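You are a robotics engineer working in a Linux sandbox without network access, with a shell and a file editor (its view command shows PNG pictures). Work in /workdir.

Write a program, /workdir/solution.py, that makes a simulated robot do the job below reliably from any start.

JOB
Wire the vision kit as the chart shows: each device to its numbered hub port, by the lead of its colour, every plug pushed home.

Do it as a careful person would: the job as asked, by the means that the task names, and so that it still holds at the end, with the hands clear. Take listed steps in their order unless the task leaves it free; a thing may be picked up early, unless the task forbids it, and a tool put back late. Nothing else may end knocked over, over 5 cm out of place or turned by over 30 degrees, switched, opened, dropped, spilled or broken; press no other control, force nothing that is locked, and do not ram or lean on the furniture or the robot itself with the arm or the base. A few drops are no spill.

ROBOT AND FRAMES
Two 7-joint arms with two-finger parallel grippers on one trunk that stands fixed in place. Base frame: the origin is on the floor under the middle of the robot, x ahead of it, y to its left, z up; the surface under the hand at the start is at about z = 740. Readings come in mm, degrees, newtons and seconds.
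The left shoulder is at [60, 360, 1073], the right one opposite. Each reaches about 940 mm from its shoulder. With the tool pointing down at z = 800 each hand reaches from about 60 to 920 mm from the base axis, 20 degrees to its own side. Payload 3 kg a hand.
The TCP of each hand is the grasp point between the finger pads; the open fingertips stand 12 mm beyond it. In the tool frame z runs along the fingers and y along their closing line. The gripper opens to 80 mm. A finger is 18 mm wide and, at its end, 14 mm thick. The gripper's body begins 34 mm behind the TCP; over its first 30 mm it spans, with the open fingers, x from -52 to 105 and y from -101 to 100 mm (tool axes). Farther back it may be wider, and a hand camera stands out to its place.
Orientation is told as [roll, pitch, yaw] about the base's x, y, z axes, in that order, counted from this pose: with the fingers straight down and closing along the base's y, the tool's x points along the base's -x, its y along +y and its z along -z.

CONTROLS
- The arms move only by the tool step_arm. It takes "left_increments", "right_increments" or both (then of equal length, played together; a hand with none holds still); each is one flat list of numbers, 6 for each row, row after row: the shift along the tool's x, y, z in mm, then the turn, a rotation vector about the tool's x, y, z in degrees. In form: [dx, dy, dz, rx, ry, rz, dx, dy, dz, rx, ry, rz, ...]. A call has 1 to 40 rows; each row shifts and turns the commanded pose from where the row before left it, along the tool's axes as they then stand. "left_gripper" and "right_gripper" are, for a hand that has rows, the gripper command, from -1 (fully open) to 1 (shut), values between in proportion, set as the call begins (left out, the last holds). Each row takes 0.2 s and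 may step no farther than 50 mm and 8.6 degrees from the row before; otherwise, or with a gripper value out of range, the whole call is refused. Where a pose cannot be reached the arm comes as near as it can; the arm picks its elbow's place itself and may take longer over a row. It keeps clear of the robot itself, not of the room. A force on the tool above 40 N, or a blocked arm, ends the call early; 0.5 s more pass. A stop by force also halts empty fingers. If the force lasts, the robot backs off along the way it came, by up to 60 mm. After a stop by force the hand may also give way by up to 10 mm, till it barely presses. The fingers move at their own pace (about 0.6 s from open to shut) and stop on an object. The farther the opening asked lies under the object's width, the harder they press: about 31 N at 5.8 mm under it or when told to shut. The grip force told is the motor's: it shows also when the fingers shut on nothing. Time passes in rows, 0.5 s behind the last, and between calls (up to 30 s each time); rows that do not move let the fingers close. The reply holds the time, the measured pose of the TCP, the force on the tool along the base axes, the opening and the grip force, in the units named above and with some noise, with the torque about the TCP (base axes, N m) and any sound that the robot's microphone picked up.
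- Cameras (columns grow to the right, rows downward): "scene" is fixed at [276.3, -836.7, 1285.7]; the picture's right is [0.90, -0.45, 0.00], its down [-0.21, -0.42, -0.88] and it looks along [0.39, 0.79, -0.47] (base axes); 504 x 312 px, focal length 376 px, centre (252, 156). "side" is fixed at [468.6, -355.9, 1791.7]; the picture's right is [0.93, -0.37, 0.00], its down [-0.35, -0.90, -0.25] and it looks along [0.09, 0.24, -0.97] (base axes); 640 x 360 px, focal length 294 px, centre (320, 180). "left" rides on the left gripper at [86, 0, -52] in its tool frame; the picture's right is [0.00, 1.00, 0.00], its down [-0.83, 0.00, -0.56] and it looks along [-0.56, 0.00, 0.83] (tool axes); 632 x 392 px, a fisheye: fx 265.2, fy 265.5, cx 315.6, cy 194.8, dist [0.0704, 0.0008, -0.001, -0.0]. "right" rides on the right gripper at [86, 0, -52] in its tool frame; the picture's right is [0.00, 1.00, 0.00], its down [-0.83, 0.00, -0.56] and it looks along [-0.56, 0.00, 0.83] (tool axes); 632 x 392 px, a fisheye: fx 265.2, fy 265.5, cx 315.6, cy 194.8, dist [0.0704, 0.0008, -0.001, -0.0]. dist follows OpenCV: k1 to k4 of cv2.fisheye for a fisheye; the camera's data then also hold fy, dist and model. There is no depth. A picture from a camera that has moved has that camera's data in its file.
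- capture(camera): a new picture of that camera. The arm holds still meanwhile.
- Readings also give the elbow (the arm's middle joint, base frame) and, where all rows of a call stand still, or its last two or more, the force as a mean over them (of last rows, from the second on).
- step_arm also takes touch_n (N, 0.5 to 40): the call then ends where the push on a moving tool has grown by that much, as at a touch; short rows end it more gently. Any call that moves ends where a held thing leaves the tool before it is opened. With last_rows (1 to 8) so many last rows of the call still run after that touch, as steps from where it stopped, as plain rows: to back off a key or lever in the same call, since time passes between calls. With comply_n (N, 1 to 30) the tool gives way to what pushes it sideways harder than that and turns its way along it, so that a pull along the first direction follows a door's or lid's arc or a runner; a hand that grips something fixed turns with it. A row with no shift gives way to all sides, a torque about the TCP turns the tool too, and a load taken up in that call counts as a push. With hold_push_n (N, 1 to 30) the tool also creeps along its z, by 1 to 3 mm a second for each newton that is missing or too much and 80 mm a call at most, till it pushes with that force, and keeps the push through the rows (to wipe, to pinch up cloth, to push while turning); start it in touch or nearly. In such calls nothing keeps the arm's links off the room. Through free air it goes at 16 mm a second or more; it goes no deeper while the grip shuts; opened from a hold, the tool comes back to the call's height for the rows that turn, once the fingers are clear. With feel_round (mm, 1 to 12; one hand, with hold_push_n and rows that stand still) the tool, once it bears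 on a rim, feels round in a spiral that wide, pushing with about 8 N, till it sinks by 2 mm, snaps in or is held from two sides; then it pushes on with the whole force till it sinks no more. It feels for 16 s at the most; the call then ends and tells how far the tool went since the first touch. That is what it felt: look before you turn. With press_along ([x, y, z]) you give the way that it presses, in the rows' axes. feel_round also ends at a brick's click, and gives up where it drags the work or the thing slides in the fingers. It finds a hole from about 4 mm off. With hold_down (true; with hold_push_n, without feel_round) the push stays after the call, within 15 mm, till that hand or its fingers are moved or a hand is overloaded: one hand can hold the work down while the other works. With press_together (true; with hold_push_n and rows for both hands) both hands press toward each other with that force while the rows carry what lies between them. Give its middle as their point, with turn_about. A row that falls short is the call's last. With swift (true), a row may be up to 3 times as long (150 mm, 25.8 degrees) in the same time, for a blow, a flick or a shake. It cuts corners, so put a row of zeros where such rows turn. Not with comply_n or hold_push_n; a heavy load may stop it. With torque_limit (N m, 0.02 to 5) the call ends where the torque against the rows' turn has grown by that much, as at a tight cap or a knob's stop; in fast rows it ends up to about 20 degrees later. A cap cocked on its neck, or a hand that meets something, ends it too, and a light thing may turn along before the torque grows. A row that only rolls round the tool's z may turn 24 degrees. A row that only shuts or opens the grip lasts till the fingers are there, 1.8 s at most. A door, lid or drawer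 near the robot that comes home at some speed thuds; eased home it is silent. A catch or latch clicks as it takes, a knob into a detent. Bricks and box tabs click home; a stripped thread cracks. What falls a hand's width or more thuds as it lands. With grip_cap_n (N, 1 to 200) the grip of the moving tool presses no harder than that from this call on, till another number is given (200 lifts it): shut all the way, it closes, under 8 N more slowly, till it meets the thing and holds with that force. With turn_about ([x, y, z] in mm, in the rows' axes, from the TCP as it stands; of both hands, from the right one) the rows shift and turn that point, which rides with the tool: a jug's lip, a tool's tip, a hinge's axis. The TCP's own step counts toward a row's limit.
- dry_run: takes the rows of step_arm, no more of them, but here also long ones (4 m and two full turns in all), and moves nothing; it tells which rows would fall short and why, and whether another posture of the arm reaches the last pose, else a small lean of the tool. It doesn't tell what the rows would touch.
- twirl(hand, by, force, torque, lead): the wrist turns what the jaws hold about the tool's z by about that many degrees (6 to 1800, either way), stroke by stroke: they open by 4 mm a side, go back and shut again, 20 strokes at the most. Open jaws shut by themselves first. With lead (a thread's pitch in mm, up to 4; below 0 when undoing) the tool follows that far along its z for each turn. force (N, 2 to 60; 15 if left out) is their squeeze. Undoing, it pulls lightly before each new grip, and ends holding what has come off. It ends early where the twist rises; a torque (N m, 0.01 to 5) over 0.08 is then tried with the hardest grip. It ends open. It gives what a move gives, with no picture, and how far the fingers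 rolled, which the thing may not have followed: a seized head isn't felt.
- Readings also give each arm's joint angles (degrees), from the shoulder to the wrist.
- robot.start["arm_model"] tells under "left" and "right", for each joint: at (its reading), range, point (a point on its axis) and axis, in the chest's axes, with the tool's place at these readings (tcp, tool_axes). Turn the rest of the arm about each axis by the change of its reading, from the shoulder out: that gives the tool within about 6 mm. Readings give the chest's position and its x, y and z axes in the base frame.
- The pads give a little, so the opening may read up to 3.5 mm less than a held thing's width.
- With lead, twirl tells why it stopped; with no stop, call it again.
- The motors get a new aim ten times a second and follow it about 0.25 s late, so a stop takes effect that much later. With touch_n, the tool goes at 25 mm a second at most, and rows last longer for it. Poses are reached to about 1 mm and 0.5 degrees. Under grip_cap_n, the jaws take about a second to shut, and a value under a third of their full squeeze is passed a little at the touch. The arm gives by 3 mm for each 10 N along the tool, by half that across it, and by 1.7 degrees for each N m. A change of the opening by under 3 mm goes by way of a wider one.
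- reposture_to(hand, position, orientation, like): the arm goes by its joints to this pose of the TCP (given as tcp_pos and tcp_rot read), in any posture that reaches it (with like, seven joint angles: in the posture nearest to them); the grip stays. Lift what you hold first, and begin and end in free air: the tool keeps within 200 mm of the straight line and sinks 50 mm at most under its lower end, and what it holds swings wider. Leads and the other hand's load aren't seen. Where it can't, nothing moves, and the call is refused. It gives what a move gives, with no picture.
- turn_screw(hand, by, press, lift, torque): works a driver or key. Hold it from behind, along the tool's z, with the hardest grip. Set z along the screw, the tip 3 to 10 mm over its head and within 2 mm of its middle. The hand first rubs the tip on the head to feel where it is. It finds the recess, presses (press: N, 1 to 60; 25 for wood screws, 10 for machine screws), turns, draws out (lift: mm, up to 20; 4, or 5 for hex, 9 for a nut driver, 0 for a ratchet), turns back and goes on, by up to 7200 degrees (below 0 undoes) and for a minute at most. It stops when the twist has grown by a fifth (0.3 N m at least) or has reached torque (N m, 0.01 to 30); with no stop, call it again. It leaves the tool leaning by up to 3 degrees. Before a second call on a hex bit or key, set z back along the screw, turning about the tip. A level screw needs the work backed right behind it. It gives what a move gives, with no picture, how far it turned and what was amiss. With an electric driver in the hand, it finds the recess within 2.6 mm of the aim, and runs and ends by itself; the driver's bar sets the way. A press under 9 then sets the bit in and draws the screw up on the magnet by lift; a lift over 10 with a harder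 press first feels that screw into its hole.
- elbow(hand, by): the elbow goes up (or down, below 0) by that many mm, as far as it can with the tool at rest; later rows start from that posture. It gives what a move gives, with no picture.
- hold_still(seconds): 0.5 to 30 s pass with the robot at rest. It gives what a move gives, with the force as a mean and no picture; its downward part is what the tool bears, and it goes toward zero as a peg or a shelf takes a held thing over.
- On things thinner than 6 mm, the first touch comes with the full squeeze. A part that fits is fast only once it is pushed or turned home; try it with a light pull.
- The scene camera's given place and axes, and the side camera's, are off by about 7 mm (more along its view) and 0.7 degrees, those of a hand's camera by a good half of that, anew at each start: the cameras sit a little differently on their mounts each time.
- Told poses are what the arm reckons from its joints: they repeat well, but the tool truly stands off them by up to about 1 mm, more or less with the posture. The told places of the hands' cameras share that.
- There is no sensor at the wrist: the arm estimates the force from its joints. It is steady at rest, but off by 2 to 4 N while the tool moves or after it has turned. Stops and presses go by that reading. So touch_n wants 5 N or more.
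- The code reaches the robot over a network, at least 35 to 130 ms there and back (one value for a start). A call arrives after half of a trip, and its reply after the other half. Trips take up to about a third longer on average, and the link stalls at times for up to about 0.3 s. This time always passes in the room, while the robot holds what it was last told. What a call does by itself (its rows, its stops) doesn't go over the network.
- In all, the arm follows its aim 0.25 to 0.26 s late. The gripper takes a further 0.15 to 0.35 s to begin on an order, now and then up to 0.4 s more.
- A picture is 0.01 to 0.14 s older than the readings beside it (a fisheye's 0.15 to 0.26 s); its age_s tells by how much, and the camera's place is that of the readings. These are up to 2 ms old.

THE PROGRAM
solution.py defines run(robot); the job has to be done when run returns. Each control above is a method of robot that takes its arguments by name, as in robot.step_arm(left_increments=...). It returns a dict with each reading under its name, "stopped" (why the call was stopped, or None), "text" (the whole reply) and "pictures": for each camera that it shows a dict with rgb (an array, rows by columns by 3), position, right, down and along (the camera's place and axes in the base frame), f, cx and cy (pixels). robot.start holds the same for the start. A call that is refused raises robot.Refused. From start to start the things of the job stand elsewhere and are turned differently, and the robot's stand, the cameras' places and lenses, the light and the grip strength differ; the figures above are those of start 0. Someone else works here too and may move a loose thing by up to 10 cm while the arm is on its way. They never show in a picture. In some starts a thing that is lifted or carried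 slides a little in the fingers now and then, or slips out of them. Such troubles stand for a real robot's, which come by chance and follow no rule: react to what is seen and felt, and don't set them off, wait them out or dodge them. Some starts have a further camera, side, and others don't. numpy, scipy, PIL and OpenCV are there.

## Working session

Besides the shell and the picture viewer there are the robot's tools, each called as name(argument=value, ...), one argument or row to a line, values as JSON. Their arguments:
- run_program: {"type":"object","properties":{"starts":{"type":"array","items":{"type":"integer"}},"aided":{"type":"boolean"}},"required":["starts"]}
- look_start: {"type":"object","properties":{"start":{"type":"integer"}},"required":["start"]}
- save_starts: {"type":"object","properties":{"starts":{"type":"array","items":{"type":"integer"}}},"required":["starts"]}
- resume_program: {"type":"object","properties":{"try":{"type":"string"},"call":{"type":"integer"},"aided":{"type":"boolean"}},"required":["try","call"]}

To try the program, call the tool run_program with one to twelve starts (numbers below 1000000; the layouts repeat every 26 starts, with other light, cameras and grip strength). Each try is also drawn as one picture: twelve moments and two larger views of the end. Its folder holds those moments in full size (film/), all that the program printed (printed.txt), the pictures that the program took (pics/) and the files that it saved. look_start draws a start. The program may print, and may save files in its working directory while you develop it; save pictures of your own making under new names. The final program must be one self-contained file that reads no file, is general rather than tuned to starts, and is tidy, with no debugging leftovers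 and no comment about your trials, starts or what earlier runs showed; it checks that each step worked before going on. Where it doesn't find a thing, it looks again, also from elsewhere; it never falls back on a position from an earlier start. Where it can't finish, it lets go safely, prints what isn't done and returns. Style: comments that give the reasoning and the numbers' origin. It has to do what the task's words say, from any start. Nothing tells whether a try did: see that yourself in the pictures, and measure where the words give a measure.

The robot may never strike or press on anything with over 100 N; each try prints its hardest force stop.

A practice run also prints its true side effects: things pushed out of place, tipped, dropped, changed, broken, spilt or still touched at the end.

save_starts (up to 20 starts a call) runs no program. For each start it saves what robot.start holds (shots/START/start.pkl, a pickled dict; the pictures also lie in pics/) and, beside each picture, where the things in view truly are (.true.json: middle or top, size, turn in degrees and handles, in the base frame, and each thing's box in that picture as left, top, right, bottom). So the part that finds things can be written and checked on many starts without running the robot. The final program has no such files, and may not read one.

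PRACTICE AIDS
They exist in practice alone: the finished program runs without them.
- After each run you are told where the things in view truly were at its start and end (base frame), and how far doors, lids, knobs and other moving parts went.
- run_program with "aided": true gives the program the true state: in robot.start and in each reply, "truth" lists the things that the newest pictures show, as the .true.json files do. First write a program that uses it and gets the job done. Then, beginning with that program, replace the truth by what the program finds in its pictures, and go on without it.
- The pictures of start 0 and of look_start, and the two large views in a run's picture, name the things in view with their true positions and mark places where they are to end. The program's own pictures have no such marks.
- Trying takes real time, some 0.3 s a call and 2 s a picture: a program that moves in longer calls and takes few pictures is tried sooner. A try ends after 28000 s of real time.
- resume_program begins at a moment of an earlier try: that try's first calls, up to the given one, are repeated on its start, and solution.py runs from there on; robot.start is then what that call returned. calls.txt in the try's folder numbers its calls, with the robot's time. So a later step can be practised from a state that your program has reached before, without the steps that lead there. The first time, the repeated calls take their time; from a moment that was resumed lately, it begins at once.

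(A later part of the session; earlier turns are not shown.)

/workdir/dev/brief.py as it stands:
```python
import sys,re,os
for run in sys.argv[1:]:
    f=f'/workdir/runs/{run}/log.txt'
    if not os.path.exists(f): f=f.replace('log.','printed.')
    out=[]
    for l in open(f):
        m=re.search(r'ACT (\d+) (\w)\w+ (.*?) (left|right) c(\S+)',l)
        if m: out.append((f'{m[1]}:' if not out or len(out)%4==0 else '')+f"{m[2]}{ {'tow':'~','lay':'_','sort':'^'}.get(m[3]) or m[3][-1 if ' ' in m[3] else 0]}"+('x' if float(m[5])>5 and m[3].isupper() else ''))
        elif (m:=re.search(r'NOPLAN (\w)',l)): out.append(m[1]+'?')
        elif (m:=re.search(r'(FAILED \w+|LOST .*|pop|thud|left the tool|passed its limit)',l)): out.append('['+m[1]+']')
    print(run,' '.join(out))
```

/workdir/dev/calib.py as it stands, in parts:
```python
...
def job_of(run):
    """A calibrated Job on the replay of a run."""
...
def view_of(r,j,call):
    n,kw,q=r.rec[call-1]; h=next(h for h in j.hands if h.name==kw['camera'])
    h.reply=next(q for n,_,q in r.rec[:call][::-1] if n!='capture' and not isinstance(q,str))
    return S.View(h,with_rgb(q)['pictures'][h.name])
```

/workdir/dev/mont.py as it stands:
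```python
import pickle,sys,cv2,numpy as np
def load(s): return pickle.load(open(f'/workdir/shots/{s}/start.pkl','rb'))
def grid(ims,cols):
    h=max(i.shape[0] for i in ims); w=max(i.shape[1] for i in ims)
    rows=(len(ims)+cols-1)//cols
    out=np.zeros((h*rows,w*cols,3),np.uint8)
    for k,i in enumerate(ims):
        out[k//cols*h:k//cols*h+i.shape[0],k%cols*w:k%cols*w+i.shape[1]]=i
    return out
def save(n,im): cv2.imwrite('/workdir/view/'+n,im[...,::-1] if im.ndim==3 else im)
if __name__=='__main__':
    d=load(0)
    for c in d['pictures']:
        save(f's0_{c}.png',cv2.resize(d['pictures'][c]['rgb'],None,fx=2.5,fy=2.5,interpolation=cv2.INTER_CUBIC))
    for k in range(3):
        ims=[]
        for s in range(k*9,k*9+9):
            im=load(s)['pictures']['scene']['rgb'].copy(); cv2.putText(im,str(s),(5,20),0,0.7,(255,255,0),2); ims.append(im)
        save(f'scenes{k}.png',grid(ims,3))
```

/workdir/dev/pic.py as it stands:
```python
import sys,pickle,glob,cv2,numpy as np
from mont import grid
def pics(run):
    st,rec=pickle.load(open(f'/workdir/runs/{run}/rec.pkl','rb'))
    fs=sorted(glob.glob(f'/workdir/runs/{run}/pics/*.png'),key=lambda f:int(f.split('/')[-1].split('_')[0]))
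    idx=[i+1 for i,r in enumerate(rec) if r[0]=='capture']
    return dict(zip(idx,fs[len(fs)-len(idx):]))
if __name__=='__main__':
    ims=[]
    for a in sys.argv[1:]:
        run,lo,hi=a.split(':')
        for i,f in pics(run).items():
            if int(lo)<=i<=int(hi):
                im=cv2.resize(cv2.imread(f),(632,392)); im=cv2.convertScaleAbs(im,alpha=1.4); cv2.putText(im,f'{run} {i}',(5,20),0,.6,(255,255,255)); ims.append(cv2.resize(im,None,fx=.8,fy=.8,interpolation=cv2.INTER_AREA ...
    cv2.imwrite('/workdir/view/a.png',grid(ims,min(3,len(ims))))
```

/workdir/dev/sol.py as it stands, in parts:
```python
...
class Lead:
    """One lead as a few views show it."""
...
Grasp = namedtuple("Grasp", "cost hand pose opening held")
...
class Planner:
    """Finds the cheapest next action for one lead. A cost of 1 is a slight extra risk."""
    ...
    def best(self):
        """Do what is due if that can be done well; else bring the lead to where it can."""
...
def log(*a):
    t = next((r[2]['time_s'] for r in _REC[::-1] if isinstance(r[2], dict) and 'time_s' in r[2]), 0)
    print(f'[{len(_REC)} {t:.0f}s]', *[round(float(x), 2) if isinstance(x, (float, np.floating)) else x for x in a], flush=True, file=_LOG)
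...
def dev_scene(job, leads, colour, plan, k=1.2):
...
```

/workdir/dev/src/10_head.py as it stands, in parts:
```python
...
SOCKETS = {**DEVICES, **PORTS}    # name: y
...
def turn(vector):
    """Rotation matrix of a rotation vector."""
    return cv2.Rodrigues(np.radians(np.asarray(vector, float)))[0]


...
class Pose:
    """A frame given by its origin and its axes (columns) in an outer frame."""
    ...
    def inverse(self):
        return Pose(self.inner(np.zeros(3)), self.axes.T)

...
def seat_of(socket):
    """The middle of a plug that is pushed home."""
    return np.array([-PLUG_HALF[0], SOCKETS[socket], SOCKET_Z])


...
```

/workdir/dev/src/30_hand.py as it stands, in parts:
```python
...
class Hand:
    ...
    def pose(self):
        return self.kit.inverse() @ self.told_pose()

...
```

run_program(
  starts=[130003,162166,194334,226506,258670,290834,322997,355134,387301,419464,451631,483794],
)

```text
start 130003: the program ran to its end; ended at 861 s after 550 calls; force stops 2, the hardest at 46 N; side effects: none; picture: runs/032_start130003/film.png
truly, at the start (base frame, mm): yellow lead middle [623.0, 96.0, 743.0]; yellow plug middle [707.0, 179.0, 746.0], turned -57.0 degrees; yellow plug middle [733.0, 138.0, 746.0], turned -57.0 degrees; red lead middle [844.0, 341.0, 746.0]; red plug middle [814.0, 459.0, 747.0], turned -11.0 degrees; red plug middle [861.0, 449.0, 746.0], turned -11.0 degrees; white lead middle [596.0, -49.0, 743.0]; white plug middle [681.0, 33.0, 746.0], turned -58.0 degrees; white plug middle [707.0, -7.0, 746.0], turned -58.0 degrees; green lead middle [645.0, 237.0, 743.0]; green plug middle [751.0, 290.0, 746.0], turned -75.0 degrees; green plug middle [763.0, 244.0, 746.0], turned -75.0 degrees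; purple lead middle [685.0, -312.0, 743.0]; purple plug middle [732.0, -203.0, 746.0], turned -35.0 degrees; purple plug middle [771.0, -231.0, 746.0], turned -35.0 degrees; blue lead middle [634.0, -194.0, 743.0]
truly, at the end (base frame, mm): yellow lead middle [683.0, 261.0, 766.0]; yellow plug middle [776.0, 390.0, 785.0], turned -90.0 degrees; yellow plug middle [776.0, 135.0, 785.0], turned -90.0 degrees; red lead middle [681.0, 198.0, 766.0]; red plug middle [776.0, 67.0, 785.0], turned -20.0 degrees; red plug middle [776.0, 305.0, 785.0], turned -90.0 degrees; white lead middle [672.0, 123.0, 761.0]; white plug middle [776.0, 220.0, 785.0], turned -90.0 degrees; white plug middle [776.0, 33.0, 785.0], turned -90.0 degrees; green lead middle [677.0, -9.0, 761.0]; green plug middle [775.0, 101.0, 785.0], turned -90.0 degrees; green plug middle [776.0, -120.0, 785.0], turned -90.0 degrees; purple lead middle [674.0, -103.0, 763.0]; purple plug middle [776.0, -1.0, 785.0], turned -90.0 degrees; purple plug middle [776.0, -205.0, 785.0], turned -89.0 degrees; blue lead middle [683.0, -161.0, 768.0]
All twelve plugs are home as the chart shows.

start 162166: the program ran to its end; ended at 944 s after 566 calls; force stops 0; side effects: none; picture: runs/032_start162166/film.png
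truly, at the start (base frame, mm): yellow lead middle [624.0, -43.0, 743.0]; yellow plug middle [687.0, 56.0, 746.0], turned -45.0 degrees; yellow plug middle [722.0, 22.0, 746.0], turned -45.0 degrees; red lead middle [709.0, 179.0, 743.0]; red plug middle [733.0, 295.0, 746.0], turned -23.0 degrees; red plug middle [777.0, 275.0, 746.0], turned -23.0 degrees; white lead middle [630.0, -153.0, 743.0]; white plug middle [688.0, -51.0, 746.0], turned -42.0 degrees; white plug middle [724.0, -83.0, 746.0], turned -42.0 degrees; green lead middle [646.0, 134.0, 744.0]; green plug middle [759.0, 162.0, 747.0], turned -88.0 degrees; green plug middle [764.0, 115.0, 747.0], turned -89.0 degrees; purple lead middle [644.0, -284.0, 744.0]; purple plug middle [759.0, -252.0, 747.0], turned -86.0 degrees; purple plug middle [759.0, -301.0, 746.0], turned -85.0 degrees; blue lead middle [664.0, -257.0, 744.0]
truly, at the end (base frame, mm): yellow lead middle [684.0, 161.0, 765.0]; yellow plug middle [776.0, 290.0, 785.0], turned -90.0 degrees; yellow plug middle [776.0, 35.0, 785.0], turned -90.0 degrees; red lead middle [679.0, 81.0, 765.0]; red plug middle [776.0, 205.0, 785.0], turned -90.0 degrees; red plug middle [776.0, -33.0, 785.0], turned -90.0 degrees; white lead middle [672.0, 25.0, 761.0]; white plug middle [776.0, 120.0, 785.0], turned -90.0 degrees; white plug middle [776.0, -67.0, 785.0], turned -90.0 degrees; green lead middle [679.0, -106.0, 762.0]; green plug middle [775.0, 1.0, 785.0], turned -89.0 degrees; green plug middle [776.0, -220.0, 785.0], turned -90.0 degrees; purple lead middle [674.0, -202.0, 764.0]; purple plug middle [776.0, -101.0, 785.0], turned -90.0 degrees; purple plug middle [776.0, -305.0, 785.0], turned -90.0 degrees; blue lead middle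 [683.0, -261.0, 769.0]
All twelve plugs are home as the chart shows.

start 194334: the program ran to its end; ended at 715 s after 422 calls; force stops 0; side effects: none; picture: runs/032_start194334/film.png
truly, at the start (base frame, mm): yellow lead middle [620.0, -40.0, 743.0]; yellow plug middle [687.0, 57.0, 746.0], turned -47.0 degrees; yellow plug middle [720.0, 22.0, 746.0], turned -47.0 degrees; red lead middle [551.0, 222.0, 743.0]; red plug middle [643.0, 296.0, 746.0], turned -63.0 degrees; red plug middle [665.0, 253.0, 746.0], turned -63.0 degrees; white lead middle [629.0, -153.0, 743.0]; white plug middle [689.0, -51.0, 746.0], turned -42.0 degrees; white plug middle [725.0, -83.0, 746.0], turned -42.0 degrees; green lead middle [489.0, 64.0, 736.0]; green plug middle [601.0, 99.0, 747.0], turned -84.0 degrees; green plug middle [606.0, 52.0, 746.0], turned -84.0 degrees; purple lead middle [654.0, -423.0, 743.0]; purple plug middle [709.0, -318.0, 746.0], turned -40.0 degrees; purple plug middle [746.0, -349.0, 746.0], turned -40.0 degrees; blue lead middle [675.0, -324.0, 743.0]
truly, at the end (base frame, mm): yellow lead middle [685.0, 162.0, 765.0]; yellow plug middle [776.0, 290.0, 785.0], turned -90.0 degrees; yellow plug middle [776.0, 35.0, 785.0], turned -90.0 degrees; red lead middle [679.0, 86.0, 765.0]; red plug middle [776.0, 205.0, 785.0], turned -90.0 degrees; red plug middle [776.0, -33.0, 785.0], turned -90.0 degrees; white lead middle [672.0, 24.0, 762.0]; white plug middle [776.0, 120.0, 785.0], turned -90.0 degrees; white plug middle [776.0, -67.0, 785.0], turned -90.0 degrees; green lead middle [677.0, -110.0, 761.0]; green plug middle [776.0, 1.0, 785.0], turned -89.0 degrees; green plug middle [776.0, -220.0, 785.0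], turned -91.0 degrees; purple lead middle [674.0, -200.0, 762.0]; purple plug middle [776.0, -101.0, 785.0], turned -90.0 degrees; purple plug middle [776.0, -305.0, 785.0], turned -90.0 degrees; blue lead middle [691.0, -251.0, 772.0]
All twelve plugs are home as the chart shows.

start 226506: the program ran to its end; ended at 816 s after 479 calls; force stops 0; side effects: none; picture: runs/032_start226506/film.png
truly, at the start (base frame, mm): yellow lead middle [673.0, -33.0, 743.0]; yellow plug middle [706.0, 80.0, 746.0], turned -28.0 degrees; yellow plug middle [748.0, 58.0, 746.0], turned -28.0 degrees; red lead middle [735.0, 301.0, 758.0]; red plug middle [811.0, 383.0, 746.0], turned -58.0 degrees; red plug middle [837.0, 342.0, 747.0], turned -58.0 degrees; white lead middle [630.0, -135.0, 744.0]; white plug middle [712.0, -51.0, 747.0], turned -56.0 degrees; white plug middle [740.0, -91.0, 746.0], turned -56.0 degrees; green lead middle [670.0, 83.0, 743.0]; green plug middle [713.0, 190.0, 746.0], turned -29.0 degrees; green plug middle [755.0, 167.0, 746.0], turned -29.0 degrees; purple lead middle [651.0, -362.0, 744.0]; purple plug middle [760.0, -316.0, 747.0], turned -75.0 degrees; purple plug middle [767.0, -357.0, 746.0], turned -76.0 degrees; blue lead middle [663.0, -315.0, 744.0]
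truly, at the end (base frame, mm): yellow lead middle [683.0, 161.0, 765.0]; yellow plug middle [776.0, 290.0, 785.0], turned -90.0 degrees; yellow plug middle [776.0, 35.0, 785.0], turned -90.0 degrees; red lead middle [682.0, 82.0, 776.0]; red plug middle [776.0, 205.0, 785.0], turned -90.0 degrees; red plug middle [776.0, -33.0, 785.0], turned -90.0 degrees; white lead middle [672.0, 28.0, 763.0]; white plug middle [776.0, 120.0, 785.0], turned -90.0 degrees; white plug middle [776.0, -67.0, 785.0], turned 122.0 degrees; green lead middle [678.0, -107.0, 760.0]; green plug middle [776.0, 1.0, 785.0], turned -90.0 degrees; green plug middle [776.0, -220.0, 785.0], turned -91.0 degrees; purple lead middle [674.0, -203.0, 763.0]; purple plug middle [776.0, -101.0, 785.0], turned -90.0 degrees; purple plug middle [776.0, -305.0, 785.0], turned -90.0 degrees; blue lead middle [683.0, -261.0, 768.0]
All twelve plugs are home as the chart shows.

start 258670: the program ran to its end; ended at 823 s after 512 calls; force stops 0; side effects: none; picture: runs/032_start258670/film.png
truly, at the start (base frame, mm): yellow lead middle [661.0, 79.0, 744.0]; yellow plug middle [699.0, 174.0, 746.0], turned -12.0 degrees; yellow plug middle [746.0, 165.0, 746.0], turned -12.0 degrees; red lead middle [693.0, 303.0, 743.0]; red plug middle [730.0, 404.0, 746.0], turned -14.0 degrees; red plug middle [776.0, 393.0, 746.0], turned -14.0 degrees; white lead middle [619.0, -15.0, 743.0]; white plug middle [719.0, 49.0, 746.0], turned -69.0 degrees; white plug middle [736.0, 4.0, 746.0], turned -69.0 degrees; green lead middle [679.0, 141.0, 743.0]; green plug middle [693.0, 258.0, 746.0], turned -18.0 degrees; green plug middle [738.0, 243.0, 746.0], turned -18.0 degrees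; purple lead middle [650.0, -253.0, 743.0]; purple plug middle [752.0, -194.0, 746.0], turned -72.0 degrees; purple plug middle [767.0, -240.0, 747.0], turned -72.0 degrees; blue lead middle [606.0, -111.0, 743.0]
truly, at the end (base frame, mm): yellow lead middle [685.0, 267.0, 765.0]; yellow plug middle [776.0, 390.0, 785.0], turned -90.0 degrees; yellow plug middle [776.0, 135.0, 785.0], turned -90.0 degrees; red lead middle [681.0, 193.0, 765.0]; red plug middle [776.0, 305.0, 785.0], turned -90.0 degrees; red plug middle [776.0, 67.0, 785.0], turned -90.0 degrees; white lead middle [672.0, 126.0, 763.0]; white plug middle [776.0, 220.0, 785.0], turned -90.0 degrees; white plug middle [775.0, 33.0, 786.0], turned -90.0 degrees; green lead middle [677.0, -10.0, 763.0]; green plug middle [776.0, 101.0, 785.0], turned -89.0 degrees; green plug middle [776.0, -120.0, 785.0], turned -90.0 degrees; purple lead middle [674.0, -102.0, 763.0]; purple plug middle [776.0, -1.0, 785.0], turned -90.0 degrees; purple plug middle [776.0, -205.0, 785.0], turned -90.0 degrees; blue lead middle [684.0, -161.0, 767.0]
All twelve plugs are home as the chart shows.

start 290834: the program ran to its end; ended at 692 s after 414 calls; force stops 0; side effects: none; picture: runs/032_start290834/film.png
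truly, at the start (base frame, mm): yellow lead middle [655.0, 41.0, 743.0]; yellow plug middle [703.0, 150.0, 746.0], turned -35.0 degrees; yellow plug middle [741.0, 120.0, 746.0], turned -39.0 degrees; red lead middle [544.0, 207.0, 743.0]; red plug middle [568.0, 323.0, 746.0], turned -23.0 degrees; red plug middle [612.0, 304.0, 746.0], turned -23.0 degrees; white lead middle [649.0, -59.0, 743.0]; white plug middle [736.0, 17.0, 746.0], turned -59.0 degrees; white plug middle [749.0, -1.0, 746.0], turned -50.0 degrees; green lead middle [666.0, 195.0, 743.0]; green plug middle [722.0, 299.0, 746.0], turned -40.0 degrees; green plug middle [759.0, 268.0, 746.0], turned -40.0 degrees; purple lead middle [664.0, -342.0, 743.0]; purple plug middle [714.0, -236.0, 746.0], turned -37.0 degrees; purple plug middle [753.0, -265.0, 746.0], turned -37.0 degrees; blue lead middle [668.0, -213.0, 743.0]
truly, at the end (base frame, mm): yellow lead middle [684.0, 261.0, 764.0]; yellow plug middle [776.0, 390.0, 785.0], turned -90.0 degrees; yellow plug middle [776.0, 135.0, 785.0], turned -90.0 degrees; red lead middle [680.0, 183.0, 763.0]; red plug middle [776.0, 305.0, 785.0], turned -90.0 degrees; red plug middle [776.0, 67.0, 784.0], turned -90.0 degrees; white lead middle [672.0, 124.0, 762.0]; white plug middle [776.0, 220.0, 785.0], turned -90.0 degrees; white plug middle [775.0, 33.0, 786.0], turned -90.0 degrees; green lead middle [677.0, -10.0, 761.0]; green plug middle [776.0, 101.0, 785.0], turned -90.0 degrees; green plug middle [776.0, -120.0, 785.0], turned -91.0 degrees; purple lead middle [675.0, -100.0, 762.0]; purple plug middle [776.0, -1.0, 786.0], turned -90.0 degrees; purple plug middle [776.0, -205.0, 785.0], turned -90.0 degrees; blue lead middle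 [683.0, -161.0, 767.0]
All twelve plugs are home as the chart shows.

start 322997: the program ran to its end; ended at 910 s after 570 calls; force stops 0; side effects: none; picture: runs/032_start322997/film.png
truly, at the start (base frame, mm): yellow lead middle [649.0, 113.0, 743.0]; yellow plug middle [739.0, 198.0, 746.0], turned -56.0 degrees; yellow plug middle [751.0, 154.0, 746.0], turned -48.0 degrees; red lead middle [505.0, 304.0, 739.0]; red plug middle [580.0, 396.0, 746.0], turned -51.0 degrees; red plug middle [610.0, 358.0, 746.0], turned -51.0 degrees; white lead middle [627.0, 19.0, 744.0]; white plug middle [723.0, 82.0, 747.0], turned -69.0 degrees; white plug middle [745.0, 44.0, 746.0], turned -69.0 degrees; green lead middle [604.0, 103.0, 746.0]; green plug middle [615.0, 218.0, 746.0], turned -18.0 degrees; green plug middle [659.0, 210.0, 747.0], turned -16.0 degrees; purple lead middle [643.0, -320.0, 743.0]; purple plug middle [685.0, -210.0, 746.0], turned -33.0 degrees; purple plug middle [726.0, -237.0, 746.0], turned -33.0 degrees; blue lead middle [605.0, -166.0, 743.0]
truly, at the end (base frame, mm): yellow lead middle [684.0, 262.0, 764.0]; yellow plug middle [776.0, 390.0, 785.0], turned -90.0 degrees; yellow plug middle [776.0, 135.0, 785.0], turned -90.0 degrees; red lead middle [680.0, 180.0, 763.0]; red plug middle [776.0, 305.0, 785.0], turned -90.0 degrees; red plug middle [776.0, 67.0, 785.0], turned -90.0 degrees; white lead middle [687.0, 146.0, 747.0]; white plug middle [680.0, 63.0, 751.0], turned 156.0 degrees; white plug middle [721.0, 278.0, 748.0], turned 50.0 degrees; green lead middle [681.0, 0.0, 758.0]; green plug middle [776.0, 101.0, 785.0], turned -91.0 degrees; green plug middle [776.0, -120.0, 785.0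], turned -90.0 degrees; purple lead middle [675.0, -100.0, 761.0]; purple plug middle [776.0, -1.0, 785.0], turned -90.0 degrees; purple plug middle [776.0, -205.0, 785.0], turned -91.0 degrees; blue lead middle [683.0, -161.0, 767.0]
Stopped: the remaining plugs were not found or cannot be reached
Not done: white plug in INFEED, white plug in HUB 4

start 355134: the program ran to its end; ended at 753 s after 450 calls; force stops 0; side effects: none; picture: runs/032_start355134/film.png
truly, at the start (base frame, mm): yellow lead middle [609.0, -1.0, 743.0]; yellow plug middle [715.0, 50.0, 746.0], turned -76.0 degrees; yellow plug middle [727.0, 3.0, 746.0], turned -76.0 degrees; red lead middle [511.0, 226.0, 740.0]; red plug middle [617.0, 277.0, 746.0], turned -76.0 degrees; red plug middle [629.0, 231.0, 746.0], turned -76.0 degrees; white lead middle [628.0, -172.0, 743.0]; white plug middle [712.0, -89.0, 746.0], turned -57.0 degrees; white plug middle [738.0, -129.0, 746.0], turned -57.0 degrees; green lead middle [689.0, 25.0, 748.0]; green plug middle [734.0, 132.0, 746.0], turned -33.0 degrees; green plug middle [774.0, 106.0, 746.0], turned -33.0 degrees; purple lead middle [629.0, -439.0, 744.0]; purple plug middle [734.0, -383.0, 747.0], turned -75.0 degrees; purple plug middle [747.0, -430.0, 746.0], turned -72.0 degrees; blue lead middle [674.0, -377.0, 743.0]
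truly, at the end (base frame, mm): yellow lead middle [684.0, 112.0, 765.0]; yellow plug middle [776.0, 240.0, 785.0], turned -90.0 degrees; yellow plug middle [776.0, -15.0, 785.0], turned -90.0 degrees; red lead middle [680.0, 36.0, 764.0]; red plug middle [776.0, 155.0, 785.0], turned -90.0 degrees; red plug middle [776.0, -83.0, 785.0], turned -90.0 degrees; white lead middle [672.0, -27.0, 761.0]; white plug middle [776.0, 70.0, 785.0], turned -90.0 degrees; white plug middle [776.0, -117.0, 785.0], turned -90.0 degrees; green lead middle [677.0, -158.0, 761.0]; green plug middle [776.0, -49.0, 785.0], turned -90.0 degrees; green plug middle [776.0, -270.0, 785.0], turned -90.0 degrees; purple lead middle [690.0, -254.0, 770.0]; purple plug middle [776.0, -151.0, 785.0], turned 90.0 degrees; purple plug middle [776.0, -355.0, 785.0], turned 90.0 degrees; blue lead middle [683.0, -311.0, 768.0]
All twelve plugs are home as the chart shows.

start 387301: the program ran to its end; ended at 746 s after 436 calls; force stops 0; side effects: none; picture: runs/032_start387301/film.png
truly, at the start (base frame, mm): yellow lead middle [603.0, 30.0, 743.0]; yellow plug middle [713.0, 72.0, 746.0], turned -81.0 degrees; yellow plug middle [720.0, 24.0, 746.0], turned -81.0 degrees; red lead middle [591.0, 174.0, 743.0]; red plug middle [627.0, 287.0, 746.0], turned -30.0 degrees; red plug middle [669.0, 263.0, 746.0], turned -30.0 degrees; white lead middle [648.0, -145.0, 743.0]; white plug middle [720.0, -52.0, 746.0], turned -50.0 degrees; white plug middle [751.0, -88.0, 746.0], turned -50.0 degrees; green lead middle [658.0, 65.0, 746.0]; green plug middle [699.0, 173.0, 746.0], turned -27.0 degrees; green plug middle [742.0, 151.0, 746.0], turned -27.0 degrees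; purple lead middle [591.0, -384.0, 743.0]; purple plug middle [689.0, -317.0, 747.0], turned -66.0 degrees; purple plug middle [707.0, -361.0, 746.0], turned -68.0 degrees; blue lead middle [676.0, -268.0, 743.0]
truly, at the end (base frame, mm): yellow lead middle [684.0, 161.0, 764.0]; yellow plug middle [776.0, 290.0, 785.0], turned -90.0 degrees; yellow plug middle [776.0, 35.0, 785.0], turned -90.0 degrees; red lead middle [680.0, 85.0, 764.0]; red plug middle [776.0, 205.0, 785.0], turned -90.0 degrees; red plug middle [776.0, -33.0, 785.0], turned -90.0 degrees; white lead middle [672.0, 28.0, 763.0]; white plug middle [776.0, 120.0, 785.0], turned -90.0 degrees; white plug middle [775.0, -67.0, 786.0], turned -90.0 degrees; green lead middle [677.0, -107.0, 766.0]; green plug middle [776.0, 1.0, 785.0], turned -89.0 degrees; green plug middle [776.0, -220.0, 785.0], turned -96.0 degrees; purple lead middle [674.0, -202.0, 764.0]; purple plug middle [776.0, -101.0, 785.0], turned -90.0 degrees; purple plug middle [776.0, -305.0, 785.0], turned -90.0 degrees; blue lead middle [683.0, -260.0, 769.0]
All twelve plugs are home as the chart shows.

start 419464: the program ran to its end; ended at 689 s after 409 calls; force stops 0; side effects: none; picture: runs/032_start419464/film.png
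truly, at the start (base frame, mm): yellow lead middle [593.0, -36.0, 744.0]; yellow plug middle [672.0, 55.0, 746.0], turned -53.0 degrees; yellow plug middle [701.0, 10.0, 747.0], turned -54.0 degrees; red lead middle [482.0, 238.0, 733.0]; red plug middle [593.0, 275.0, 746.0], turned -83.0 degrees; red plug middle [598.0, 227.0, 747.0], turned -83.0 degrees; white lead middle [617.0, -107.0, 743.0]; white plug middle [719.0, -46.0, 747.0], turned -68.0 degrees; white plug middle [733.0, -91.0, 746.0], turned -71.0 degrees; green lead middle [691.0, 8.0, 743.0]; green plug middle [725.0, 121.0, 746.0], turned -28.0 degrees; green plug middle [767.0, 98.0, 746.0], turned -28.0 degrees; purple lead middle [590.0, -321.0, 743.0]; purple plug middle [700.0, -279.0, 747.0], turned -78.0 degrees; purple plug middle [708.0, -326.0, 746.0], turned -78.0 degrees; blue lead middle [648.0, -267.0, 744.0]
truly, at the end (base frame, mm): yellow lead middle [684.0, 161.0, 767.0]; yellow plug middle [775.0, 290.0, 786.0], turned -89.0 degrees; yellow plug middle [776.0, 35.0, 785.0], turned -90.0 degrees; red lead middle [679.0, 86.0, 765.0]; red plug middle [776.0, 205.0, 785.0], turned -90.0 degrees; red plug middle [775.0, -33.0, 786.0], turned -91.0 degrees; white lead middle [672.0, 23.0, 761.0]; white plug middle [776.0, 120.0, 785.0], turned -90.0 degrees; white plug middle [776.0, -67.0, 785.0], turned -90.0 degrees; green lead middle [678.0, -109.0, 762.0]; green plug middle [776.0, 1.0, 785.0], turned -90.0 degrees; green plug middle [775.0, -220.0, 786.0], turned -90.0 degrees; purple lead middle [674.0, -202.0, 763.0]; purple plug middle [776.0, -101.0, 785.0], turned -90.0 degrees; purple plug middle [776.0, -305.0, 785.0], turned -90.0 degrees; blue lead middle [683.0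, -261.0, 767.0]
All twelve plugs are home as the chart shows.

start 451631: the program ran to its end; ended at 719 s after 432 calls; force stops 0; side effects: none; picture: runs/032_start451631/film.png
truly, at the start (base frame, mm): yellow lead middle [618.0, -45.0, 744.0]; yellow plug middle [709.0, 31.0, 746.0], turned -63.0 degrees; yellow plug middle [731.0, -12.0, 746.0], turned -63.0 degrees; red lead middle [618.0, 172.0, 743.0]; red plug middle [668.0, 279.0, 746.0], turned -37.0 degrees; red plug middle [707.0, 250.0, 746.0], turned -37.0 degrees; white lead middle [662.0, -229.0, 743.0]; white plug middle [678.0, -113.0, 746.0], turned -20.0 degrees; white plug middle [723.0, -129.0, 746.0], turned -20.0 degrees; green lead middle [549.0, -56.0, 743.0]; green plug middle [576.0, 60.0, 746.0], turned -25.0 degrees; green plug middle [619.0, 39.0, 747.0], turned -24.0 degrees; purple lead middle [591.0, -451.0, 743.0]; purple plug middle [667.0, -361.0, 746.0], turned -52.0 degrees; purple plug middle [696.0, -399.0, 746.0], turned -52.0 degrees; blue lead middle [667.0, -333.0, 743.0]
truly, at the end (base frame, mm): yellow lead middle [684.0, 112.0, 766.0]; yellow plug middle [776.0, 240.0, 786.0], turned -90.0 degrees; yellow plug middle [776.0, -15.0, 785.0], turned -90.0 degrees; red lead middle [679.0, 35.0, 765.0]; red plug middle [776.0, 155.0, 786.0], turned -90.0 degrees; red plug middle [776.0, -83.0, 785.0], turned -90.0 degrees; white lead middle [672.0, -21.0, 762.0]; white plug middle [776.0, 70.0, 785.0], turned -89.0 degrees; white plug middle [776.0, -117.0, 785.0], turned -90.0 degrees; green lead middle [677.0, -160.0, 762.0]; green plug middle [776.0, -49.0, 785.0], turned -90.0 degrees; green plug middle [776.0, -270.0, 785.0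], turned -90.0 degrees; purple lead middle [674.0, -252.0, 764.0]; purple plug middle [776.0, -151.0, 785.0], turned -90.0 degrees; purple plug middle [775.0, -355.0, 786.0], turned -91.0 degrees; blue lead middle [685.0, -305.0, 771.0]
All twelve plugs are home as the chart shows.

start 483794: the program ran to its end; ended at 763 s after 463 calls; force stops 0; side effects: none; picture: runs/032_start483794/film.png
truly, at the start (base frame, mm): yellow lead middle [640.0, -143.0, 743.0]; yellow plug middle [689.0, -50.0, 746.0], turned -20.0 degrees; yellow plug middle [734.0, -67.0, 746.0], turned -20.0 degrees; red lead middle [636.0, 235.0, 743.0]; red plug middle [744.0, 284.0, 746.0], turned -77.0 degrees; red plug middle [755.0, 237.0, 746.0], turned -77.0 degrees; white lead middle [609.0, -232.0, 743.0]; white plug middle [696.0, -152.0, 746.0], turned -59.0 degrees; white plug middle [721.0, -193.0, 746.0], turned -59.0 degrees; green lead middle [685.0, -21.0, 743.0]; green plug middle [732.0, 70.0, 746.0], turned -16.0 degrees; green plug middle [778.0, 57.0, 746.0], turned -16.0 degrees; purple lead middle [671.0, -545.0, 743.0]; purple plug middle [724.0, -440.0, 746.0], turned -39.0 degrees; purple plug middle [761.0, -470.0, 746.0], turned -39.0 degrees; blue lead middle [640.0, -410.0, 743.0]
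truly, at the end (base frame, mm): yellow lead middle [685.0, 67.0, 766.0]; yellow plug middle [776.0, 190.0, 786.0], turned -90.0 degrees; yellow plug middle [776.0, -65.0, 785.0], turned -90.0 degrees; red lead middle [680.0, -15.0, 765.0]; red plug middle [776.0, 105.0, 785.0], turned -90.0 degrees; red plug middle [776.0, -133.0, 786.0], turned -90.0 degrees; white lead middle [673.0, -77.0, 762.0]; white plug middle [776.0, 20.0, 785.0], turned -90.0 degrees; white plug middle [775.0, -167.0, 786.0], turned -90.0 degrees; green lead middle [680.0, -201.0, 763.0]; green plug middle [776.0, -99.0, 785.0], turned -90.0 degrees; green plug middle [776.0, -320.0, 785.0], turned -90.0 degrees; purple lead middle [674.0, -300.0, 763.0]; purple plug middle [775.0, -201.0, 786.0], turned -90.0 degrees; purple plug middle [776.0, -405.0, 785.0], turned -90.0 degrees; blue lead middle [684.0, -361.0, 767.0]
All twelve plugs are home as the chart shows.
```

```bash
cd /workdir/dev && python3 brief.py $(cd ../runs; ls -d 032_*); grep "HOOKED\|  ! \|LOST\|blocked" ../runs/032_*/log.txt | cut -c9-200
```

```text
032_start130003 55:b^ b? y^ y? 120:gO g2 w4 wI 205:r_ r_ r_ r_ 283:r_ r_ [thud] r_ 349:r3 [passed its limit] [FAILED push] r3 392:rC p5 pE b6 468:bB y1 yA
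032_start162166 55:b^ b? y^ y? 118:g^ g_ g2 g!x [pop] g~ g_ gO 252:w4 wI r~ r~ 335:r~ rC r~ r3 409:p~ p5 pE b6 484:bB y1 yA
032_start194334 55:b^ b? y^ y? 112:gO g2 w~ w4 198:wI r3 rC p5 282:pE b6 b!x [pop] 342:bB y1 yA
032_start226506 55:b^ b? y^ y? 112:g^ gO g_ g2 195:w4 wI r^ r3 290:r_ rC p5 p~ 363:pE y1 yA b6 439:bB
032_start258670 55:b^ b? y^ y? 118:g^ g2 gO w~ 198:w~ w~ wIx w~ 272:w_ w4 r^ r3 358:rC p5 pE y1 430:yA b6 bB
032_start290834 55:b^ b? y^ y? 119:gO g2 w~ wI 196:w_ w4 p5 pE 274:r3 rC y1 yA 351:b6 bB
032_start322997 55:b^ y^ y? b? 121:gO g2 wI w? 182:r3 w? rC w? 237:p5 w? pE w? 295:b6 [FAILED take] w? b6 w? bB w? y1 385:w~ w~ [pop] [LOST INFEED] 533:yA w? w? w? w?
032_start355134 59:b^ b? y^ y? 124:g2x gO w4 wI 227:r3 rC p^ [FAILED take] 281:p^ p5 pE b6 370:bB y1 yA
032_start387301 55:b^ b? y^ y? 118:gO g2 w~ wI 199:w_ w_ w4 r3 277:rC p5 pE y1 355:yA b6 bB
032_start419464 55:b^ b? y^ y? 119:g2x gO w4 wI 209:r3 rC p~ p5 285:pE y1 yA b6 368:bB
032_start451631 55:b^ b? y^ y? 118:gO g2 w~ wI 196:w_ w_ w4 r3 274:rC p5 pE y1 351:yA b6 bB
032_start483794 55:b^ b? y^ y? 119:g^ g2 gO w~ 198:wI w_ w4 r_ 276:r3 rC p5 pE 363:y1 yA b6 bB
032_start130003/log.txt:[313 483s]    ! step_arm thud stopped in row 9 (left hand): the force on the tool passed its limit at 40 N (the readings are from after the stop); the commanded
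032_start130003/log.txt:[355 542s]    ! step_arm None stopped in row 23 (left hand): the force on the tool passed its limit at 46 N (the readings are from after the stop); the commande
032_start162166/log.txt:[185 299s]    ! step_arm pop 
032_start194334/log.txt:[329 555s]    ! step_arm pop 
032_start290834/log.txt:[203 331s]    ! step_arm None stopped in row 7 (left hand): the force on the tool changed by as much as was asked; the commanded pose now lies on the row's line
032_start322997/log.txt:[299 489s]     blocked at [ 1.5 -0.6  3.4] [ 3.3 -0.1  5.2]
032_start322997/log.txt:[410 667s]    ! step_arm pop 
032_start322997/log.txt:[422 679s] LOST INFEED
032_start451631/log.txt:[203 341s]    ! step_arm None stopped in row 7 (right hand): the force on the tool changed by as much as was asked; the commanded pose now lies on the row's lin
032_start483794/log.txt:[223 364s]    ! step_arm None stopped in row 7 (right hand): the force on the tool changed by as much as was asked; the commanded pose now lies on the row's lin
```

```bash
cd /workdir/dev && sed -n '/^\[15[0-9] /,/^\[18[0-9] /p' ../runs/032_start322997/log.txt | grep -v "hover\|down" | cut -c1-260; cat acts.py; ls ../runs/032_start322997/act*; python3 acts.py 032_start322997 120 180 0.8
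```

```text
[151 251s] order ['white', 'red', 'purple', 'blue', 'yellow']
[159 263s]     white [(0.89, -40, -22, 10, 26, 2), (0.61, -77, -26, 13, 61, 11)] [210, 185]
[159 263s]     plans [(0.0, 'INFEED', False), (2.0, 'HUB 4', True)] [(0.2, 'INFEED', -22)]
[159 263s] ACT 159 white INFEED left c0.2 [-47.9 -26.   19.4] yaw 14 tilt 25 open 31.04 -> [-38.5 170.   54.6] 0 z 200.0
[164 270s]     grip 12.2 30.1 [ 0.1  0.7 -0.5] [ 1.8  0.6 -0.9]
[167 281s]     push [-2.6 -0.2 -2.2] 12.2 [ 2.6  0.7 -1.7] [[7.6, -0.8, -1.0]]
[169 284s] order ['white', 'red', 'purple', 'blue', 'yellow']
[176 290s]     white [(0.95, -90, 11, 7, -69, -3)] [75]
[176 290s]     plans [(0.0, 'HUB 4', False)] []
[176 290s] NOPLAN white
[182 298s]     red [(1.0, -180, 308, 5, 39, 2), (1.0, -210, 346, 6, 39, 1)] [120, 75]
import sys,glob,cv2,numpy as np
from mont import grid
run=sys.argv[1]; lo=int(sys.argv[2]) if len(sys.argv)>2 else 0; hi=int(sys.argv[3]) if len(sys.argv)>3 else 9999
k=float(sys.argv[4]) if len(sys.argv)>4 else .8
fs=[f for f in sorted(glob.glob(f'/workdir/runs/{run}/act_*.jpg')) if lo<=int(f[-8:-4])<=hi][:12]
ims=[cv2.resize(cv2.imread(f),None,fx=k,fy=k,interpolation=cv2.INTER_AREA) for f in fs]
cv2.imwrite('/workdir/view/acts.png',grid(ims,min(len(ims),3 if len(ims)!=4 else 2)))
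../runs/032_start322997/act_0055.jpg
../runs/032_start322997/act_0075.jpg
../runs/032_start322997/act_0100.jpg
../runs/032_start322997/act_0114.jpg
../runs/032_start322997/act_0121.jpg
../runs/032_start322997/act_0140.jpg
../runs/032_start322997/act_0159.jpg
../runs/032_start322997/act_0176.jpg
../runs/032_start322997/act_0182.jpg
../runs/032_start322997/act_0200.jpg
../runs/032_start322997/act_0212.jpg
../runs/032_start322997/act_0229.jpg
../runs/032_start322997/act_0237.jpg
../runs/032_start322997/act_0256.jpg
../runs/032_start322997/act_0269.jpg
../runs/032_start322997/act_0288.jpg
../runs/032_start322997/act_0295.jpg
../runs/032_start322997/act_0311.jpg
../runs/032_start322997/act_0318.jpg
../runs/032_start322997/act_0336.jpg
../runs/032_start322997/act_0343.jpg
../runs/032_start322997/act_0362.jpg
../runs/032_start322997/act_0368.jpg
../runs/032_start322997/act_0385.jpg
../runs/032_start322997/act_0404.jpg
../runs/032_start322997/act_0533.jpg
../runs/032_start322997/act_0551.jpg
../runs/032_start322997/act_0557.jpg
../runs/032_start322997/act_0563.jpg
../runs/032_start322997/act_0569.jpg
```

View /workdir/view/acts.png

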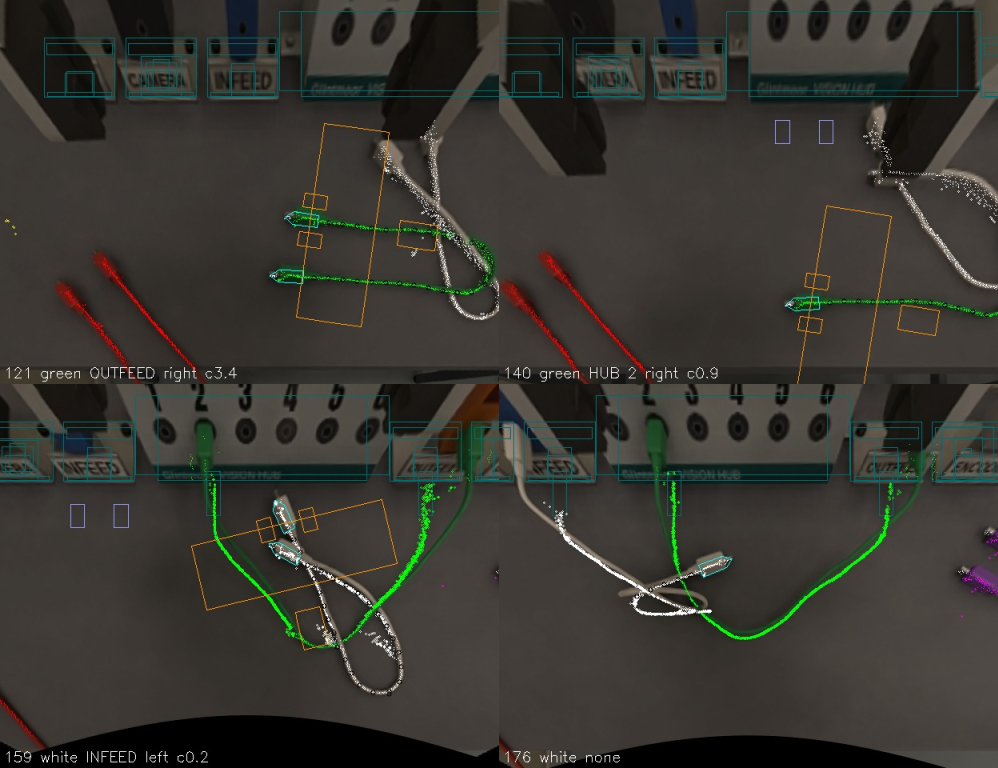

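```bash
cd /workdir/dev && cat calib.py && cat > t_at.py <<'E'
import sys,pickle,numpy as np,sol as S,re
from calib import *
from pic import pics
S._OUT='/tmp/'
def state(run,call):
    job=job_of(run); st,rec=pickle.load(open(f'/workdir/runs/{run}/rec.pkl','rb'))
    job.wiring={'yellow':('LIGHT A','HUB 1'),'red':('CAMERA','HUB 3'),'white':('INFEED','HUB 4'),'green':('OUTFEED','HUB 2'),'purple':('ENCODER','HUB 5'),'blue':('LIGHT B','HUB 6')}
    job.loose={c:[] for c in job.wiring}; job.seated={}
    lost={int(m[1]):m[2] for m in re.finditer(r'\[(\d+) \S+ LOST (.*)',open(f'/workdir/runs/{run}/log.txt').read())}
    for i,(n,kw,q) in enumerate(rec[:call]):
        if n=='step_arm': job.hand=job.hands['right_increments' in kw]
        if i in lost: job.seated.pop(lost[i],None)
        if isinstance(q,dict) and 'snap' in str(q.get('heard')):
            h=job.hand; h.reply=rec[i+1][2]; pose=h.pose()
            s=min(S.SOCKETS,key=lambda s:abs(S.SOCKETS[s]-pose.at[1])); roll=-32*np.sign(S.SOCKETS[s])*s.startswith('LIGHT')
            job.seated[s]=S.Grasp(0,h,pose,20,pose.inverse()@S.Pose(S.seat_of(s),S.turn(roll*S.X)))
    views=[view_of(run,job,i) for i in [i for i in pics(run) if i<=call][-3:]]
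    return job,{c:S.Lead(views,c) for c in job.wiring}
if __name__=='__main__':
    for a in sys.argv[1:]:
        run,call,c,*d=a.split(':'); job,leads=state(run,int(call)); print(a)
        for job.daring in map(int,d or [0]): S.dev_scene(job,leads,c,S.Planner(job,leads,c).best())
E
sed -n '/^\[20[0-9] /,/^\[37[0-9] /p' ../runs/032_start130003/log.txt | grep -v "hover\|down\|order" | cut -c1-230; python3 acts.py 032_start130003 200 380 0.7
```

```text
import sol as S,numpy as np,pickle,os
from replay import *
def job_of(run):
    """A calibrated Job on the replay of a run."""
    r=Replay(run); L=S.log; S.log=lambda *a:None
    j=S.Job(r); f=f'/workdir/runs/{run}/calib.pkl'
    if os.path.exists(f):
        for h,(k,m) in zip(j.hands,pickle.load(open(f,'rb'))): h.kit,h.mount=S.Pose(*k),S.Pose(*m)
    else:
        j.find_kit(); [j.calibrate_hand(h) for h in j.hands[::-1]]
        pickle.dump([((h.kit.at,h.kit.axes),(h.mount.at,h.mount.axes)) for h in j.hands],open(f,'wb'))
    j.wiring={'yellow':('LIGHT A','HUB 1'),'red':('CAMERA','HUB 3'),'white':('INFEED','HUB 4'),'green':('OUTFEED','HUB 2'),'purple':('ENCODER','HUB 5'),'blue':('LIGHT B','HUB 6')}
    S.log=L
    return r,j
def view_of(r,j,call):
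    n,kw,q=r.rec[call-1]; h=next(h for h in j.hands if h.name==kw['camera'])
    h.reply=next(q for n,_,q in r.rec[:call][::-1] if n!='capture' and not isinstance(q,str))
    return S.View(h,with_rgb(q)['pictures'][h.name])
[205 338s]     red [(1.0, 24, 409, 6, 80, 1), (0.89, 71, 399, 6, 78, 0)] [35, 110]
[205 338s]     plans [(2.6, 'HUB 3', True), (7.6, 'CAMERA', True)] [(15.7, 'lay', 408)]
[205 338s] ACT 205 red lay left c15.7 [ 23.8 404.6  16.1] yaw -88 tilt 25 open 31.04 -> [-114.9  404.6   16.1] -51 z 25.0
[210 348s]     grip 12.2 40.2 [ 0.6 -0.2 -0.3] [ 1.1 -1.7  0. ]
[211 350s]     carried 12.2
[223 363s]     red [(0.96, -110, 398, 7, 171, 0)] [135]
[223 363s]     plans [(2.9, 'HUB 3', True)] [(11.0, 'lay', 398), (12.4, 'tow', 398)]
[223 363s] ACT 223 red lay left c11.0 [-106.2  397.8   15. ] yaw -9 tilt 12 open 26.0 -> [-111.1  247.8   15. ] 34 z 25.0
[228 371s]     grip 12.0 40.1 [ 0.  -0.2 -0.1] [-0.1 -0.5 -1.5]
[229 373s]     carried 12.0
[241 385s]     fills INFEED 0.0 0.03
[241 385s]     red [(0.96, -79, 310, 7, -133, 0)] [170]
[241 385s]     plans [(2.6, 'HUB 3', True)] [(10.2, 'lay', 309), (17.0, 'tow', 309)]
[241 385s] ACT 241 red lay left c10.2 [-75.8 312.6  16.1] yaw 35 tilt 25 open 31.04 -> [-111.7  237.    16.1] 42 z 50.0
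[246 394s]     grip 12.2 39.9 [ 0.2 -0.3  0.2] [ 1.1 -1.4 -0.1]
[247 396s]     carried 12.2
[259 409s]     fills INFEED 0.0 0.03
[259 409s]     red [(0.96, -76, 291, 6, -126, 0)] [170]
[259 409s]     plans [(2.5, 'HUB 3', True)] [(10.1, 'lay', 291)]
[259 409s] ACT 259 red lay left c10.1 [-73.8 294.7  16.1] yaw 42 tilt 25 open 31.04 -> [-127.   204.1   16.1] 48 z 50.0
[264 418s]     grip 12.2 39.9 [ 0.3 -0.1 -0.3] [-2.5  0.5 -0.1]
[265 420s]     carried 12.2
[277 433s]     fills INFEED 0.0 0.0
[277 433s]     red [(0.84, 78, 193, 6, -42, 0), (0.96, -75, 270, 7, -114, -1)] [200, 40]
[283 439s]     fills INFEED 0.0 0.24
[283 439s]     red [(0.96, -75, 270, 7, -115, 0), (0.87, 78, 192, 7, -41, -1)] [200, 40]
[283 439s]     plans [(0.0, 'HUB 3', False), (11.5, 'CAMERA', True)] [(7.8, 'lay', 270), (11.9, 'tow', 270)]
[283 439s] ACT 283 red lay left c7.8 [-72.8 273.7  16.1] yaw 53 tilt 25 open 31.04 -> [-142.6  198.3   16.1] 53 z 50.0
[288 448s]     grip 12.2 40.2 [-0.1 -0.3 -0.4] [-0.2 -0.2  2. ]
[289 450s]     carried 12.2
[301 465s]     fills INFEED 0.0 0.0
[301 465s]     red [(0.96, -99, 246, 7, -120, -1), (0.76, 73, 207, 7, -27, 3)] [210, 30]
[307 471s]     fills INFEED 0.0 0.24
[307 471s]     red [(0.96, -99, 246, 7, -122, 0), (0.86, 73, 207, 7, -28, 2)] [215, 30]
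[307 471s]     plans [(0.0, 'HUB 3', False), (11.4, 'CAMERA', True)] [(7.8, 'lay', 246), (9.7, 'tow', 246)]
[307 471s] ACT 307 red lay left c7.8 [-96.8 249.8  15. ] yaw 70 tilt 12 open 31.04 -> [-158.6  160.2   15. ] 57 z 50.0
[312 480s]     grip 12.0 39.9 [-0.   0.3 -0.1] [-1.3 -0.4 -0.8]
[313 483s]    ! step_arm thud stopped in row 9 (left hand): the force on the tool passed its limit at 40 N (the readings are from after the stop); the commanded
[313 483s]     carried 0.0
[324 494s]     fills INFEED 0.0 0.0
[324 494s]     red [(0.83, -183, 410, 6, 162, 0), (0.78, 73, 208, 6, -26, 0), (0.83, -183, 410, 6, 162, 0)] [215, 25]
[330 501s]     fills INFEED 0.0 0.25
[330 501s]     red [(0.96, -183, 410, 6, 162, 0), (0.08, 38, 216, 42, -30, 27), (0.73, 74, 207, 6, -26, 0)] [220, 15]
[330 501s]     plans [(0.0, 'HUB 3', False), (11.8, 'CAMERA', True)] [(7.7, 'lay', 410), (9.1, 'tow', 410)]
[330 501s] ACT 330 red lay left c7.7 [-178.8  408.8   15. ] yaw -18 tilt 12 open 26.0 -> [-111.2  258.8   15. ] 54 z 25.0
[335 511s]     grip 12.0 40.0 [ 1.   0.2 -0.5] [1.1 1.9 1.5]
[336 514s]     carried 12.0
[349 528s]     fills INFEED 0.0 0.03
[349 528s]     red [(0.96, -116, 255, 7, -128, 0), (0.82, 73, 207, 6, -25, 0)] [220, 25]
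[349 528s]     plans [(0.0, 'HUB 3', False), (11.4, 'CAMERA', True)] [(3.6, 'HUB 3', 254)]
[349 528s] ACT 349 red HUB 3 left c3.6 [-111.4  260.1   16.2] yaw -92 tilt 28 open 41.12 -> [-40.5  17.   54.7] 0 z 200.0
[354 537s]     grip 12.0 40.0 [ 0.1 -0.5 -0.3] [ 0.4 -0.5  0.5]
[355 542s]    ! step_arm None stopped in row 23 (left hand): the force on the tool passed its limit at 46 N (the readings are from after the stop); the commande
[355 542s] FAILED push
[356 545s]     carried 12.0
[368 558s]     fills INFEED 0.0 0.06
[368 558s]     red [(0.75, 91, 341, 7, 1, 0), (1.0, -98, 215, 7, -9, 0)] [30, 45]
[368 558s]     plans [(2.6, 'HUB 3', True), (11.3, 'CAMERA', True)] [(2.6, 'HUB 3', 214)]
[368 558s] ACT 368 red HUB 3 left c2.6 [-106.1  215.9   16.1] yaw -9 tilt 25 open 26.0 -> [-38.5  17.   54.6] 0 z 440.0
```

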